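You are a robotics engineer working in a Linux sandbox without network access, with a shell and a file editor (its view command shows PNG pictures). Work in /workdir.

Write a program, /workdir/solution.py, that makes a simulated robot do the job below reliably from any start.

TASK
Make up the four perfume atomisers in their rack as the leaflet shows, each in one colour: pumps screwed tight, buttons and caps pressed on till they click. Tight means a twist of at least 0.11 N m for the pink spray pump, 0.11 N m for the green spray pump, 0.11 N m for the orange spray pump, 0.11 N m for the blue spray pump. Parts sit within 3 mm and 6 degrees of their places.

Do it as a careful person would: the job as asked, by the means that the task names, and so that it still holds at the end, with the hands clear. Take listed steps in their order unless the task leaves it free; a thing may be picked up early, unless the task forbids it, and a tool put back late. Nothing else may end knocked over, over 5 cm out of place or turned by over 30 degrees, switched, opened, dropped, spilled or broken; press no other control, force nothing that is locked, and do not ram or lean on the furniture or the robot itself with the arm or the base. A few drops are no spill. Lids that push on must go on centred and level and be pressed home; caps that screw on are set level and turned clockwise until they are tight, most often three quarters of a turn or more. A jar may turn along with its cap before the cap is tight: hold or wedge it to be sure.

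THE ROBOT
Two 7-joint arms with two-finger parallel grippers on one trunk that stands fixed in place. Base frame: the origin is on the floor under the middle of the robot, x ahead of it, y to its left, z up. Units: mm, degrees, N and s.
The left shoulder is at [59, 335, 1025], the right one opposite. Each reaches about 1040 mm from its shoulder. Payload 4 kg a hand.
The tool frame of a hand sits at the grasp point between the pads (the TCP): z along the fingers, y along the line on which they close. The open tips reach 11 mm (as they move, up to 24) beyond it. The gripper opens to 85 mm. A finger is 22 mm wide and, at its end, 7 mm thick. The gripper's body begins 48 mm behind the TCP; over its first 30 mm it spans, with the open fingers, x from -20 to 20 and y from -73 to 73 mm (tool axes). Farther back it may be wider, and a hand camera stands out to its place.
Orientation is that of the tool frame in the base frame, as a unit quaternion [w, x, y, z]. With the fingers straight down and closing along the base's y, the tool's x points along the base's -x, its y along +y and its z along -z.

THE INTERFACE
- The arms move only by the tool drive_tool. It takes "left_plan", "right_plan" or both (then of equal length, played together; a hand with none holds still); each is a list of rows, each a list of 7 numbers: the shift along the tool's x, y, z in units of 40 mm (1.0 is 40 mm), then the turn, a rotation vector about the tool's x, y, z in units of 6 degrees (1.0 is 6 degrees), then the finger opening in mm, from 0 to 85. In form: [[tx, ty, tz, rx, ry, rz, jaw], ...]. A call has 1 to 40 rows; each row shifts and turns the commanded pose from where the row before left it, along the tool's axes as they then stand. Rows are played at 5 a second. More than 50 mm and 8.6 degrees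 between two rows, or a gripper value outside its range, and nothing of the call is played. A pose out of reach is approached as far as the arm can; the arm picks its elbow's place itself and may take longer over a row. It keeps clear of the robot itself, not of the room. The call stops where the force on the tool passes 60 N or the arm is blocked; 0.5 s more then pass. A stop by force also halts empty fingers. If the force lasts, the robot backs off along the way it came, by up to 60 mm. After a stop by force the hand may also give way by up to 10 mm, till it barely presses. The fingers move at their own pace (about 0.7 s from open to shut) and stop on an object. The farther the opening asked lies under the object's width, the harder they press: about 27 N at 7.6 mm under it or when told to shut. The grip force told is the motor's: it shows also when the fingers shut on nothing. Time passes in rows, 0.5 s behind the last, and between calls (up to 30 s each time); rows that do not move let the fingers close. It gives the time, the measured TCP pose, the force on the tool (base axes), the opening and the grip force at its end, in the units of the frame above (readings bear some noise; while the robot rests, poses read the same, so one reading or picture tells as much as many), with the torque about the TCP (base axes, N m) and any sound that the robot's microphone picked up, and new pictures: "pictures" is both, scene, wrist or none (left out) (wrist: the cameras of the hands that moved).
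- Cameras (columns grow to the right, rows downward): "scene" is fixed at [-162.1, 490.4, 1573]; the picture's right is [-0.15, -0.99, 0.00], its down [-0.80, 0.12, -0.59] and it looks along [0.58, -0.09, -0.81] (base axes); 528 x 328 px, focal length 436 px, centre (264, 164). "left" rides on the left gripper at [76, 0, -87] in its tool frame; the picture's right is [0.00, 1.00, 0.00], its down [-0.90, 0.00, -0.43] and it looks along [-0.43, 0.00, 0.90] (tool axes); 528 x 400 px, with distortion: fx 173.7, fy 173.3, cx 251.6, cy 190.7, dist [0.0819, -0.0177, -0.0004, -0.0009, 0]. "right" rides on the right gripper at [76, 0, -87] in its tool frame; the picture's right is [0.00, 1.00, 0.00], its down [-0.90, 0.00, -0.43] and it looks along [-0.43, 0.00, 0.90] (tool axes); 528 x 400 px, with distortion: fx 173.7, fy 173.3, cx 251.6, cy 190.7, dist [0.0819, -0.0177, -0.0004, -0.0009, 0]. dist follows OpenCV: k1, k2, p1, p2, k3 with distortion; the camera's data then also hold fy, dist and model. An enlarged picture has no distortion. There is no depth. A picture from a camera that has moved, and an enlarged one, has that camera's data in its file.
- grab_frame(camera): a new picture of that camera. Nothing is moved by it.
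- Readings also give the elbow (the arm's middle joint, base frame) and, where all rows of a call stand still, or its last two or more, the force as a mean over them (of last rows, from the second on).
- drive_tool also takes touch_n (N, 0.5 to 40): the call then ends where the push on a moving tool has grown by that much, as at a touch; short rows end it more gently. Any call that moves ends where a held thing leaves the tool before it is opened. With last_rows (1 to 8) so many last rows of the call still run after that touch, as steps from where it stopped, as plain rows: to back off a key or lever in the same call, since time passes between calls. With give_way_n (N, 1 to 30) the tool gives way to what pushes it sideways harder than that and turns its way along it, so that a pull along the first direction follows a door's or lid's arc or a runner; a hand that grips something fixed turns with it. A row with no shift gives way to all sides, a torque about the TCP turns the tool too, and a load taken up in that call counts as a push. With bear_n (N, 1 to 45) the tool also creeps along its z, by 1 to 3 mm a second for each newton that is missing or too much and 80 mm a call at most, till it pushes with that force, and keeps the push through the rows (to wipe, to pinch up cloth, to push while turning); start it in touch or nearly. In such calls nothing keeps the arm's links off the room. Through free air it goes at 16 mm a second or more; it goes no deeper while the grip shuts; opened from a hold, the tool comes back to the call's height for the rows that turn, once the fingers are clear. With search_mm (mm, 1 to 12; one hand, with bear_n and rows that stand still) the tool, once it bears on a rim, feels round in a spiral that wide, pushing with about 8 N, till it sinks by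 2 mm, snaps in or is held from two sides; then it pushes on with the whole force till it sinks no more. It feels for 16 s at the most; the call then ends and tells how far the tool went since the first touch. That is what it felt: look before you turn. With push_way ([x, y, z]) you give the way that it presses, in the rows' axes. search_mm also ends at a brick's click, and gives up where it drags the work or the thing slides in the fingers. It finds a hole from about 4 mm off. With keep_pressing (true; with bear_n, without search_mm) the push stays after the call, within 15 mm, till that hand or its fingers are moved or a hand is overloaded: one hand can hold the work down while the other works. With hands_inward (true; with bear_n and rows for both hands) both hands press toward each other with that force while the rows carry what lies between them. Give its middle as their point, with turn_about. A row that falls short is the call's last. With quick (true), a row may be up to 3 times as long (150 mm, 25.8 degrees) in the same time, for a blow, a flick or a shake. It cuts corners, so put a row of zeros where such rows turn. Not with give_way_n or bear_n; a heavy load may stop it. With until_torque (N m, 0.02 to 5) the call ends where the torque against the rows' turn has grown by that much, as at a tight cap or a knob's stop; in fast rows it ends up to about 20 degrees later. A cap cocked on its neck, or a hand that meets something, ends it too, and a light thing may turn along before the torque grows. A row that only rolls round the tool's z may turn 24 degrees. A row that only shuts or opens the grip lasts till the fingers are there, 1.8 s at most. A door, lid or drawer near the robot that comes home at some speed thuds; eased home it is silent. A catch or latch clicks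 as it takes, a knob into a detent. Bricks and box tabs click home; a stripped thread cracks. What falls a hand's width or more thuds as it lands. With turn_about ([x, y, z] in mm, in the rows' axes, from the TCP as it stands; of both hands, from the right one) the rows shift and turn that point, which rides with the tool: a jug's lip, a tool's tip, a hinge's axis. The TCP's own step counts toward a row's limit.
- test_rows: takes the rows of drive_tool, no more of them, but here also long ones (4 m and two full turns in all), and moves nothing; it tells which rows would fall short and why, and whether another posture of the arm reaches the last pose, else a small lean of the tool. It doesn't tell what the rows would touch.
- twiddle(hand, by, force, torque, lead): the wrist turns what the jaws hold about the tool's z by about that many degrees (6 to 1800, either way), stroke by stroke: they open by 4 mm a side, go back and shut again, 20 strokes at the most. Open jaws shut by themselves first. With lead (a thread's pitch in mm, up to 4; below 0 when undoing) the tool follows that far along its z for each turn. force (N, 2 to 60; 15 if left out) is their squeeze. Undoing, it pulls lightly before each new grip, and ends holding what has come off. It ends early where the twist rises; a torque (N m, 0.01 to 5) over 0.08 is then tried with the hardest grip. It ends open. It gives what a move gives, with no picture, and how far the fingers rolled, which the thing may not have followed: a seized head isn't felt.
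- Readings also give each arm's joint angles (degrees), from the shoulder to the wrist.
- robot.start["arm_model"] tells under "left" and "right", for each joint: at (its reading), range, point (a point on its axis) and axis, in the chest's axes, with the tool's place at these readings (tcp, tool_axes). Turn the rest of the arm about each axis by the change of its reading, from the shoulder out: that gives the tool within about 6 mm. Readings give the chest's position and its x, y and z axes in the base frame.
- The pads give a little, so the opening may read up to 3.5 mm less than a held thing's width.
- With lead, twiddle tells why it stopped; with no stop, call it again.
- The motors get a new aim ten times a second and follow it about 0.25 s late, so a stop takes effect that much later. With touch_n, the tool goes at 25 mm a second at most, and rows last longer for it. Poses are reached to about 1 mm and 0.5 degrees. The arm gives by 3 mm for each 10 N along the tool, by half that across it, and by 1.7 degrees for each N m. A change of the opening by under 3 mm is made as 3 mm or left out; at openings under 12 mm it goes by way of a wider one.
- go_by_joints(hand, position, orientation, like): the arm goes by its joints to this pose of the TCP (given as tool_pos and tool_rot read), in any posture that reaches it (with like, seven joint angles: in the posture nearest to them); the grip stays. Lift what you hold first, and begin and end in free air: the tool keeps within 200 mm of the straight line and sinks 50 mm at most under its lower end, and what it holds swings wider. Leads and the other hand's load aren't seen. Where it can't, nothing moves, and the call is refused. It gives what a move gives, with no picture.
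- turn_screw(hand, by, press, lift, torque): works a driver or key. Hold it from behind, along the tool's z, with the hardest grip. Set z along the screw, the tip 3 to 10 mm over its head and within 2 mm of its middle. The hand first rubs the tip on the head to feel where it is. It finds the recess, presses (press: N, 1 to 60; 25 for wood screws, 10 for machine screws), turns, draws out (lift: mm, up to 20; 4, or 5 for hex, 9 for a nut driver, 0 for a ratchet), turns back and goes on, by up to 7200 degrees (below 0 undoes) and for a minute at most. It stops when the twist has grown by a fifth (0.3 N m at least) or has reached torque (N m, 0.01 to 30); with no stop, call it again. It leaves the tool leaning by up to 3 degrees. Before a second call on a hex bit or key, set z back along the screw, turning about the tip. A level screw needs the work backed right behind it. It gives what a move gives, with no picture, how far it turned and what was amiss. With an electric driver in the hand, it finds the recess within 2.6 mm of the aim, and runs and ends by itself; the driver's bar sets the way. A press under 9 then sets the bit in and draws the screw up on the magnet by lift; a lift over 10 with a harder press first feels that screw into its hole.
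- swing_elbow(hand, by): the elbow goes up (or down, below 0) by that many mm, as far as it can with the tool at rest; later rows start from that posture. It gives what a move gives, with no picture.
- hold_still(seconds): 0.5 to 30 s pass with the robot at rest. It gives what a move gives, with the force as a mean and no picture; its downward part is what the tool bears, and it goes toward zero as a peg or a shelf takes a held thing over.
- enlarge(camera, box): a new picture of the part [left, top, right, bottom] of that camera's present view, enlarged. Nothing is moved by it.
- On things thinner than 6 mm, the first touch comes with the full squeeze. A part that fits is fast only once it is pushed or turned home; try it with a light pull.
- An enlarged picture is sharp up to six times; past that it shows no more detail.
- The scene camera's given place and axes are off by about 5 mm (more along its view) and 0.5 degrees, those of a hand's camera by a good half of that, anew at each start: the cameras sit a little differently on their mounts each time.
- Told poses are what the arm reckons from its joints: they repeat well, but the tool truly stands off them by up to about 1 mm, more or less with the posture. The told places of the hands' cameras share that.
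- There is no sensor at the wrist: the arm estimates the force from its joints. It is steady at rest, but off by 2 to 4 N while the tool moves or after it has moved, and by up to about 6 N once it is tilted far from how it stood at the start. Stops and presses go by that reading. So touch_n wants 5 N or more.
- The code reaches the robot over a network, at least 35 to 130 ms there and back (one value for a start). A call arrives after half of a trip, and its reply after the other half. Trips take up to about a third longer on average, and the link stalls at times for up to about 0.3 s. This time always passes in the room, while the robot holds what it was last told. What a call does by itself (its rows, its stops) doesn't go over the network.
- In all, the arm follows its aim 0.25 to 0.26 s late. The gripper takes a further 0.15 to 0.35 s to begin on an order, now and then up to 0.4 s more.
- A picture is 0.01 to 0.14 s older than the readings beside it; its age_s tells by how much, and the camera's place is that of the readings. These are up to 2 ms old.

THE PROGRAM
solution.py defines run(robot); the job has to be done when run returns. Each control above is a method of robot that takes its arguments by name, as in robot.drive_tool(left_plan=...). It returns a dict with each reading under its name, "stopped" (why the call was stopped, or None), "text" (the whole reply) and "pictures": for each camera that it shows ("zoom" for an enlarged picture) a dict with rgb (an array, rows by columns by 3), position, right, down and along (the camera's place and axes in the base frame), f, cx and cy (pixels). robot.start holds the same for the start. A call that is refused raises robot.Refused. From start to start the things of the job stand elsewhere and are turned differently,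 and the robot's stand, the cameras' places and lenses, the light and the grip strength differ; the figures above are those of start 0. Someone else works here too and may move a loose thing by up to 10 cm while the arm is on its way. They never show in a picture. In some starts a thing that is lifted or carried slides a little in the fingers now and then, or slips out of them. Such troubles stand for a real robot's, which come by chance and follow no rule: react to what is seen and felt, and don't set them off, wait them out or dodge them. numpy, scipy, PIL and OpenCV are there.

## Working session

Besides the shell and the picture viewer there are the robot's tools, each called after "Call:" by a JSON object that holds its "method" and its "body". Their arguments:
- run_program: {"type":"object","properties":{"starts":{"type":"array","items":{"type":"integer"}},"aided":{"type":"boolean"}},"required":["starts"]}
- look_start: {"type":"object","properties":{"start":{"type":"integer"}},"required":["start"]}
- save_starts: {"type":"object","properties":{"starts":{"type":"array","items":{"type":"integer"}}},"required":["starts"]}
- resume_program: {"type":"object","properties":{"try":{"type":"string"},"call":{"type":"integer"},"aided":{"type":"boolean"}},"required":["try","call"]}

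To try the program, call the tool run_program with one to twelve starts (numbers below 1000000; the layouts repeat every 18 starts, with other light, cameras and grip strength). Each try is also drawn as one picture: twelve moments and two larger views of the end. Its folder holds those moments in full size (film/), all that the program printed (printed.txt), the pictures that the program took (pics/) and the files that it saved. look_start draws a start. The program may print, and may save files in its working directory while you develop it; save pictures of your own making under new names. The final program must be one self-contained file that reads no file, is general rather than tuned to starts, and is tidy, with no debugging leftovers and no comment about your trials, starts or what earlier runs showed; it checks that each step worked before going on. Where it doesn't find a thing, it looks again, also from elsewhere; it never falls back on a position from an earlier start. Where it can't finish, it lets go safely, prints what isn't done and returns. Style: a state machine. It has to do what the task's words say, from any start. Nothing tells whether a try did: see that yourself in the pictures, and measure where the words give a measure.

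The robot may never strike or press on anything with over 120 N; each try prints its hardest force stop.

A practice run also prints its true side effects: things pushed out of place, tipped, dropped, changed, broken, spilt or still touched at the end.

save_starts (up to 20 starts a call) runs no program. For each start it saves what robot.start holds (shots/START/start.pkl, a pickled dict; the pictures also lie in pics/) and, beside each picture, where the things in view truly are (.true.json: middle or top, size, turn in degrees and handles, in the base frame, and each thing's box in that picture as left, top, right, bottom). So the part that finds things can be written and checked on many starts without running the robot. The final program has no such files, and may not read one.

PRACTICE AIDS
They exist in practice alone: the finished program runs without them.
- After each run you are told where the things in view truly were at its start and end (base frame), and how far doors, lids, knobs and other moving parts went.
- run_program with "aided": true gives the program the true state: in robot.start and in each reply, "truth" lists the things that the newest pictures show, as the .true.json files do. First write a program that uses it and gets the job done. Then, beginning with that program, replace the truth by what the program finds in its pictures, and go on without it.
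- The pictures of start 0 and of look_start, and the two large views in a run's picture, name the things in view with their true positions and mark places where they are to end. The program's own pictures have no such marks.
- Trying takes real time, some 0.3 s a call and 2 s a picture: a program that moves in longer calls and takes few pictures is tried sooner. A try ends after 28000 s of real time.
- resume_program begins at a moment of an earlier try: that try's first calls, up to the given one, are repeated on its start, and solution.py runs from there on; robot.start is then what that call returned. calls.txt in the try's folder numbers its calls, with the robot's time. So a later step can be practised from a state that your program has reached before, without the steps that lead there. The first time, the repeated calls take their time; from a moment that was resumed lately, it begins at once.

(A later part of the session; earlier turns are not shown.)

```bash
cd /workdir; sed -n '385,491p' runs/015_start1/out.txt | sed -e 's/ q \[[^]]*\]//' | cut -c1-230
```

```text
== pick pink pump t=299.4
    [plan<pick] right pick[ 0. 20.] put[26. 20.] final=True open41 cost3 goal[724.67  -4.07 817.39] held[-3.91  0.   26.75] 
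  #176 drive r n6 t=303.3 p [ 699.7 -333.7  864.7] e [-0.49 -0.11  0.07] F [-1.5  0.9  0.8] T [-0.21 -0.2  -0.02] g 41.6 0.1  
  #177 pic76 pick_pink_pump
    [slide_onto_edges<pick] d[0.15 0.31 0.  ] r[0. 0. 0.] 
    [settle<pick] sup 0.49 pink pump mid[ 704.8  -333.33  813.59] st0 yaw0 top91 sc1.00 d3.8 faced=False TRUE ([706.0, -333.0, 798.0], -90.0, 0) 
    [colour_share<pick] 0.90 
  #178 drive r n1 t=304.3 p [ 699.  -333.2  864.5] e [-0.33  0.09 -0.14] F [-0.6  1.1  0.2] T [-0.13 -0.05 -0.02] g 41.6 0.1  
  #179 drive r n10 t=307.0 p [ 699.1 -333.4  827.9] e [-0.27 -0.11 -0.68] F [ 0.3 -0.1  1.2] T [0.02 0.22 0.2 ] g 41.6 0.0 {'touch_n': 9.0} 
  #180 drive r n1 t=308.7 p [ 699.5 -333.4  829.5] e [ 0.13 -0.11  0.92] F [ 0.9 -0.3  4.1] T [-0.05  0.07  0.09] g 24.8 26.6  
  #181 pic77 pick_pink_pump
    [fit<held_as_seen] sup 0.81 d[ 0.87 -0.36  0.32] r[ 0.01 -0.41  0.  ] 
  #182 drive r n6 t=310.6 p [ 699.5 -333.3  873.7] e [ 0.13 -0.01  0.1 ] F [-0.7  0.  -0.6] T [ 0.01 -0.21 -0.08] g 24.8 26.6  
== insert pink pump t=310.6
  #183 drive r n16 t=314.5 p [679.1 -26.2 924.4] e [-0.42  0.15 -0.08] F [0.5 0.8 0. ] T [-0.02 -0.13  0.04] g 24.8 27.2  
  #184 pic78 insert_pink_pump
    [fit<held_as_seen] sup 0.80 d[1.38 0.48 0.36] r[ 0.06 -0.23  0.09] 
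    [check_hold<insert] held[-4.35 -0.07 27.58] ax[ 0.34  0.   -0.94] seen[-3.43  0.29 27.57] 
  #185 pic79 insert_pink_pump
    [slide_onto_edges<sight_pocket] d[ 0.09 -0.18  0.  ] r[0. 0. 0.] 
    [fit<sight_pocket] sup 0.68 d[0.01 0.1  0.  ] r[-0.  0.  0.] 
    [sight_pocket<insert] d[ 0.1  -0.08  0.  ] r[-0.  0.  0.] 
  #186 drive r n7 t=316.8 p [719.7  -6.5 898.7] e [-0.36  0.01 -0.76] F [-0.1  0.2  2. ] T [ 0.04 -0.03 -0.01] g 24.8 26.7  
  #187 drive r n25 t=322.4 p [719.7  -6.6 850.6] e [-0.4  -0.09  1.12] F [-1.5 -0.2  3.3] T [0.01 0.06 0.2 ] g 24.8 26.9 {'touch_n': 6.0} 
  #188 drive r n1 t=323.6 p [719.6  -6.5 849.7] e [-0.5   0.01  0.22] F [-0.3  0.6  2.4] T [0.01 0.01 0.11] g 41.3 0.1  
  #189 drive r n3 t=324.9 p [719.6  -6.4 884.6] e [-0.47  0.11  0.13] F [-1.   0.6 -0.3] T [-0.02 -0.17 -0.17] g 41.3 0.0  
== screw pink pump t=324.9
    [wrench<screw] right [26. 20.] stroke 90 
  #190 drive r n6 t=327.2 p [679.2 -26.4 898.6] e [-0.19 -0.11 -0.3 ] F [0.8 1.  0.1] T [-0.07 -0.02 -0.06] g 35.3 0.0  
  #191 pic80 screw_pink_pump
    [slide_onto_edges<sight_pocket] d[0.59 0.29 0.  ] r[0. 0. 0.] 
    [fit<sight_pocket] sup 0.36 d[0.3  0.16 0.  ] r[-0.    0.   -0.04] 
    [sight_pocket<screw] d[0.89 0.45 0.  ] r[-0.    0.   -0.04] 
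  #192 drive r n6 t=329.2 p [723.4  -8.5 884.8] e [-0.38  0.24 -0.08] F [-1.1  0.5  0.9] T [-0.15 -0.29  0.02] g 35.3 0.1  
  #193 drive r n11 t=332.0 p [724.3  -9.1 845.1] e [ 0.53 -0.34  0.23] F [-0.7  0.8  2. ] T [-0.32 -0.11  0.09] g 35.3 0.1 {'touch_n': 9.0} 
  #194 drive r n1 t=333.9 p [724.2  -9.  845.3] e [ 0.43 -0.24  0.43] F [-0.8  0.9  1.9] T [-0.34 -0.12  0.11] g 24.8 15.7  
  #195 drive r n12 t=336.9 p [719.9  -2.6 844.8] e [-0.44 -0.71  0.4 ] F [ 0.2 -2.1  0.4] T [-0.1  -0.12 -0.15] g 24.8 15.4 {'until_torque': 0.25} 
  #196 drive r n1 t=338.2 p [720.2  -1.  844.8] e [-0.14  0.89  0.4 ] F [-0.1 -0.1 -0.2] T [-0.07 -0.05  0.04] g 34.6 0.1  
  #197 drive r n13 t=341.4 p [724.1  -9.9 845. ] e [ 0.33 -1.1   0.17] F [-0.5  0.5  0.9] T [-0.09 -0.15 -0.05] g 34.6 0.0  
  #198 drive r n1 t=343.3 p [723.1  -8.9 844.8] e [-0.67 -0.1  -0.03] F [-1.3  0.   0.8] T [ 0.04 -0.39 -0.05] g 24.5 15.8  
  #199 drive r n12 t=347.1 p [720.1  -2.3 845.1] e [-0.29 -0.4   0.7 ] F [-1.  -3.1  0.2] T [0.03 0.06 0.04] g 24.5 16.0 {'until_torque': 0.25} 
  #200 drive r n1 t=348.4 p [719.8  -1.5 844.7] e [-0.59  0.4   0.3 ] F [ 0.1  0.2 -0.2] T [-0.04  0.06  0.09] g 34.6 0.0  
  #201 drive r n13 t=351.7 p [723.4  -8.6 844.9] e [-0.38  0.17  0.07] F [-0.3 -0.1  0.5] T [-0.02 -0.15  0.03] g 34.6 0.1  
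  #202 drive r n1 t=353.6 p [723.5  -9.  845.1] e [-0.28 -0.23  0.27] F [-0.7  0.1  0.6] T [ 0.02 -0.17  0.08] g 24.8 16.0  
  #203 drive r n12 t=356.6 p [720.3  -2.8 844.9] e [-0.07 -1.    0.53] F [ 1.2 -1.6  0.4] T [-0.2  -0.11  0.05] g 24.8 15.6 {'until_torque': 0.25} 
  #204 drive r n1 t=357.8 p [719.9  -1.8 844.9] e [-0.47 -0.    0.53] F [0.8 0.1 0.4] T [0.11 0.17 0.  ] g 35.3 0.0  
  #205 drive r n13 t=361.0 p [724.2  -8.9 845.3] e [ 0.45 -0.08  0.41] F [-1.7  0.6  0.2] T [-0.08 -0.34 -0.1 ] g 35.3 0.0  
  #206 drive r n1 t=363.0 p [723.3  -8.9 844.6] e [-0.45 -0.08 -0.29] F [-0.4  0.   0. ] T [ 0.13 -0.16  0.07] g 24.5 15.6  
  #207 drive r n12 t=366.0 p [720.2  -2.4 844.4] e [-0.19 -0.51  0.03] F [ 0.2 -2.1  0.8] T [-0.1  -0.03  0.03] g 24.5 15.8 {'until_torque': 0.25} 
  #208 drive r n1 t=367.2 p [720.   -1.9 844.3] e [-0.39 -0.01 -0.07] F [0.9 0.4 1. ] T [-0.08  0.28  0.02] g 34.6 0.1  
  #209 drive r n13 t=370.6 p [723.8  -9.2 844.3] e [ 0.04 -0.43 -0.59] F [-1.1 -0.4  0.1] T [ 0.16 -0.31 -0.04] g 34.6 0.1  
  #210 drive r n1 t=372.4 p [723.6  -8.4 845.4] e [-0.16  0.37  0.51] F [ 0.   0.4 -0.3] T [ 0.09 -0.18 -0.07] g 24.8 16.3  
  #211 drive r n12 t=377.0 p [720.   -2.  844.8] e [-0.37 -0.12  0.46] F [ 0.7 -2.2  0.7] T [-0.11 -0.08  0.05] g 24.8 15.6 {'until_torque': 0.25} 
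  #212 drive r n1 t=378.2 p [720.1  -1.6 844.5] e [-0.27  0.28  0.16] F [0.7 0.3 0.7] T [ 0.03  0.13 -0.07] g 35.3 0.0  
  #213 drive r n13 t=381.4 p [724.1  -8.3 845.5] e [0.35 0.49 0.64] F [-0.8  1.5  0.9] T [-0.23 -0.34  0.07] g 35.3 0.0  
  #214 drive r n1 t=383.4 p [724.4  -8.8 845. ] e [ 0.65 -0.01  0.14] F [-0.7  0.   0.9] T [-0.11 -0.16  0.07] g 24.5 16.2  
  #215 drive r n12 t=386.4 p [720.2  -2.5 844.7] e [-0.23 -0.6   0.36] F [ 0.2 -1.4  0.7] T [-0.18 -0.02 -0.03] g 24.5 15.4 {'until_torque': 0.25} 
  #216 drive r n1 t=387.6 p [720.5  -1.7 844.7] e [0.07 0.2  0.36] F [-0.1  0.1  0.7] T [ 0.02  0.08 -0.03] g 34.6 0.0  
  #217 drive r n13 t=390.8 p [723.9  -9.1 844.9] e [ 0.12 -0.36  0.04] F [-0.7  1.1  0. ] T [-0.1  -0.19 -0.02] g 34.6 0.1  
  #218 drive r n1 t=392.6 p [723.8  -9.  844.9] e [ 0.02 -0.26  0.04] F [-0.9  1.1  0.3] T [-0.09 -0.16  0.  ] g 24.8 16.1  
  #219 drive r n12 t=396.0 p [720.   -2.1 844.6] e [-0.36 -0.22  0.2 ] F [-0.9 -1.1  0.5] T [-0.23  0.06 -0.01] g 24.8 15.8 {'until_torque': 0.25} 
  #220 drive r n1 t=397.3 p [720.1  -1.8 844.8] e [-0.26  0.08  0.4 ] F [-0.5 -0.1  0.2] T [-0.03 -0.12  0.15] g 35.3 0.0  
  #221 drive r n13 t=400.5 p [723.6  -8.6 844.5] e [-0.17  0.18 -0.32] F [-0.2 -0.3 -0.2] T [ 0.02 -0.16  0.17] g 35.3 0.0  
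  #222 drive r n1 t=402.4 p [723.6  -8.8 844.4] e [-0.17 -0.02 -0.42] F [-0.5 -0.1 -0.5] T [ 0.06 -0.16  0.11] g 24.5 16.0  
  #223 drive r n12 t=405.4 p [720.1  -2.4 844.5] e [-0.32 -0.51  0.1 ] F [-0.4 -0.8  0.1] T [-0.13  0.14  0.05] g 24.5 16.3 {'until_torque': 0.25} 
  #224 drive r n1 t=406.5 p [720.8  -1.5 844.8] e [0.38 0.39 0.4 ] F [0.1 0.2 0.1] T [ 0.08 -0.08  0.  ] g 34.6 0.1  
  #225 drive r n13 t=409.8 p [723.9  -9.3 844.8] e [ 0.12 -0.54 -0.12] F [-0.6  0.1  1.3] T [ 0.01 -0.21 -0.19] g 34.6 0.2  
  #226 drive r n1 t=411.5 p [723.7  -8.9 845. ] e [-0.08 -0.14  0.08] F [ 0.2 -0.2  0.7] T [ 0.03 -0.13  0.02] g 24.8 16.0  
  #227 drive r n12 t=414.5 p [720.1  -1.9 844.7] e [-0.28 -0.01  0.34] F [-0.6 -2.1  1. ] T [ 0.03 -0.21  0.13] g 24.8 15.8 {'until_torque': 0.25} 
  #228 drive r n1 t=415.8 p [720.2  -1.9 844.6] e [-0.18 -0.01  0.24] F [-0.4  0.7  0.2] T [-0.06 -0.08 -0.2 ] g 35.3 0.0  
  #229 drive r n13 t=419.0 p [724.3  -9.6 844.4] e [ 0.53 -0.82 -0.49] F [-0.7  0.9  0.2] T [-0.1  -0.29  0.02] g 35.3 0.0  
  #230 drive r n1 t=420.9 p [723.8  -9.1 844.4] e [ 0.03 -0.32 -0.49] F [-1.   0.6  0.6] T [-0.23 -0.19  0.02] g 24.8 16.2  
  #231 drive r n12 t=423.8 p [720.   -3.9 844.2] e [-0.35 -2.02 -0.13] F [ 0.1  1.5 -0.2] T [-0.09 -0.09 -0.12] g 24.8 15.8 {'until_torque': 0.25} ['stopped in row 10 (right hand): the torque grew by the amount asked; the commande
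  #232 drive r n1 t=425.0 p [720.   -3.9 844.4] e [0.  0.  0.2] F [-0.2  0.9  0.2] T [ 0.02 -0.17 -0.07] g 34.6 0.0  
  #233 drive r n10 t=427.7 p [723.8  -8.9 845.2] e [-0.   -0.08  0.38] F [-1.1  0.7  0.6] T [-0.05 -0.41  0.11] g 34.6 0.0  
  #234 drive r n1 t=429.1 p [723.1  -8.8 844.8] e [-0.7   0.02 -0.02] F [-2.  -0.2  0.3] T [ 0.03 -0.39  0.07] g 24.8 18.0  
  #235 drive r n20 t=433.8 p [720.3  -2.1 844.5] e [-0.1  -0.25  0.09] F [-0.8 -2.5  1.5] T [-0.03 -0.04  0.1 ] g 24.8 15.6 {'until_torque': 0.25} 
  #236 drive r n1 t=435.0 p [720.3  -1.1 844.6] e [-0.1   0.75  0.19] F [ 0.  -0.4  1.4] T [-0.07  0.    0.07] g 34.6 0.0  
  #237 drive r n13 t=438.2 p [722.9  -9.4 844.9] e [-0.92 -0.62  0.06] F [-0.3  0.1 -0.9] T [ 0.06 -0.2   0.03] g 34.6 0.1  
  #238 drive r n1 t=440.2 p [723.2  -9.2 845.4] e [-0.62 -0.42  0.56] F [-0.5  0.6  0.2] T [-0.09 -0.13  0.  ] g 24.8 15.9  
  #239 drive r n20 t=446.1 p [719.6  -1.8 844.8] e [-0.77  0.05  0.49] F [-0.3 -1.4  0.2] T [ 0.14 -0.05  0.04] g 24.8 15.5 {'until_torque': 0.25} 
  #240 drive r n1 t=447.3 p [719.6  -1.7 845. ] e [-0.77  0.15  0.69] F [0.7 0.  0.5] T [0.03 0.16 0.16] g 35.3 0.1  
  #241 drive r n13 t=450.5 p [722.7  -9.4 844.4] e [-1.12 -0.57 -0.43] F [0.4 1.2 1. ] T [-0.06 -0.01  0.11] g 35.3 0.0  
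  #242 drive r n1 t=451.9 p [723.4  -8.8 845.2] e [-0.42  0.03  0.37] F [-0.4  0.6  0.2] T [ 0.02 -0.13 -0.1 ] g 24.8 18.0  
  #243 drive r n20 t=453.4 p [722.6  -8.6 844.9] e [ 2.19 -6.73  0.56] F [-0.5  0.1  1.2] T [-0.02 -0.17  0.1 ] g 24.8 17.9 {'until_torque': 0.25} ['stopped in row 3 (right hand): the torque grew by the amount asked; the commanded
  #244 drive r n1 t=454.6 p [722.5  -8.6 845. ] e [-0.1  0.   0.1] F [-0.2  0.1  1.4] T [-0.04 -0.15  0.1 ] g 34.6 0.0  
  #245 drive r n3 t=455.8 p [723.9  -9.1 844.4] e [ 0.15 -0.31 -0.41] F [-0.4  1.   0.1] T [-0.12 -0.12 -0.04] g 34.6 0.1  
  #246 drive r n1 t=457.5 p [723.8  -9.  845.3] e [ 0.05 -0.21  0.49] F [-1.5 -0.2 -0.3] T [ 0.05 -0.18  0.17] g 24.8 14.8  
  #247 drive r n20 t=462.1 p [720.3  -2.1 845.1] e [-0.1  -0.2   0.69] F [ 1.3 -1.2  0.4] T [ 0.04 -0.06  0.03] g 24.8 16.0 {'until_torque': 0.25} 
  #248 drive r n1 t=463.3 p [720.4  -1.8 845. ] e [0.   0.1  0.59] F [0.2 0.5 0.3] T [-0.22  0.   -0.07] g 35.3 0.0  
  #249 drive r n13 t=466.7 p [723.9  -9.  845.1] e [ 0.13 -0.26  0.26] F [-0.4 -0.4  0.1] T [ 0.01 -0.21  0.01] g 35.3 0.0  
  #250 drive r n1 t=468.6 p [723.9  -8.9 845.4] e [ 0.13 -0.16  0.56] F [-0.2 -0.3 -0.1] T [ 0.06 -0.21 -0.01] g 24.8 16.1  
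  #251 drive r n20 t=471.4 p [722.   -7.2 845. ] e [ 1.65 -5.31  0.6 ] F [-0.4  0.4  0.8] T [ 0.08 -0.21  0.19] g 24.8 16.0 {'until_torque': 0.25} ['stopped in row 9 (right hand): the torque grew by the amount asked; the commanded
  #252 drive r n1 t=472.6 p [722.   -7.1 844.9] e [ 0.   0.1 -0.1] F [-0.6  0.3  0.9] T [ 0.09 -0.2   0.19] g 34.6 0.1  
  #253 drive r n6 t=474.4 p [723.2  -8.2 844.7] e [-0.57  0.6  -0.19] F [-0.7  1.3  0.5] T [-0.1  -0.19 -0.02] g 34.6 0.1  
  #254 drive r n1 t=476.3 p [723.5  -8.6 845.1] e [-0.27  0.2   0.21] F [-0.4  0.9  0.3] T [-0.13 -0.14 -0.01] g 24.5 15.8  
  #255 drive r n20 t=479.5 p [721.3  -6.1 845. ] e [ 0.94 -4.29  0.64] F [ 0.4 -0.4 -0.5] T [ 0.09 -0.23 -0.02] g 24.8 15.9 {'until_torque': 0.25} ['stopped in row 9 (right hand): the torque grew by the amount asked; the commanded
  #256 drive r n1 t=480.8 p [721.3  -6.1 844.9] e [ 0.   0.  -0.1] F [ 0.2 -0.3 -0.5] T [ 0.11 -0.21 -0.02] g 34.6 0.1  
  #257 drive r n6 t=482.6 p [723.8  -9.8 844.4] e [ 0.05 -1.   -0.47] F [-1.6 -0.1  0.4] T [ 0.08 -0.42 -0.11] g 34.6 0.1  
  #258 drive r n1 t=484.3 p [723.8  -9.7 844.8] e [ 0.05 -0.9  -0.07] F [-2.2  0.1 -0.2] T [ 0.12 -0.47 -0.02] g 24.5 16.2  
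  #259 drive r n20 t=485.3 p [723.6  -9.5 844.9] e [ 3.18 -7.59  0.53] F [-0.9  0.8  0.7] T [-0.08 -0.23  0.08] g 24.8 16.3 {'until_torque': 0.25} ['stopped in row 2 (right hand): the torque grew by the amount asked; the commanded
  #260 drive r n1 t=486.5 p [723.9  -9.4 844.9] e [0.3 0.1 0. ] F [-0.9  1.5  0.2] T [-0.15 -0.32  0.06] g 35.3 0.1  
  #261 drive r n2 t=487.6 p [724.4  -9.2 845. ] e [ 0.61 -0.44  0.14] F [-1.1  0.6  0.6] T [-0.03 -0.19 -0.07] g 35.3 0.0  
  #262 drive r n1 t=489.6 p [724.1  -8.8 844.8] e [ 0.31 -0.04 -0.06] F [-0.2  0.6  0.6] T [-0.12 -0.07 -0.07] g 24.8 16.3  
  #263 drive r n20 t=490.7 p [723.8  -8.3 844.8] e [ 3.4  -6.48  0.47] F [-1.7  0.5  1.1] T [-0.16 -0.28 -0.1 ] g 24.8 16.6 {'until_torque': 0.25} ['stopped in row 3 (right hand): the torque grew by the amount asked; the commanded
  #264 drive r n1 t=491.9 p [723.8  -8.2 844.9] e [0.  0.1 0.1] F [-1.1  0.6  0.5] T [-0.12 -0.29 -0.09] g 35.3 0.1  
  #265 drive r n4 t=493.4 p [723.5  -8.  885. ] e [-0.28  0.32  0.18] F [-1.3  0.6 -1.1] T [-0.17 -0.39 -0.16] g 35.3 0.1  
```

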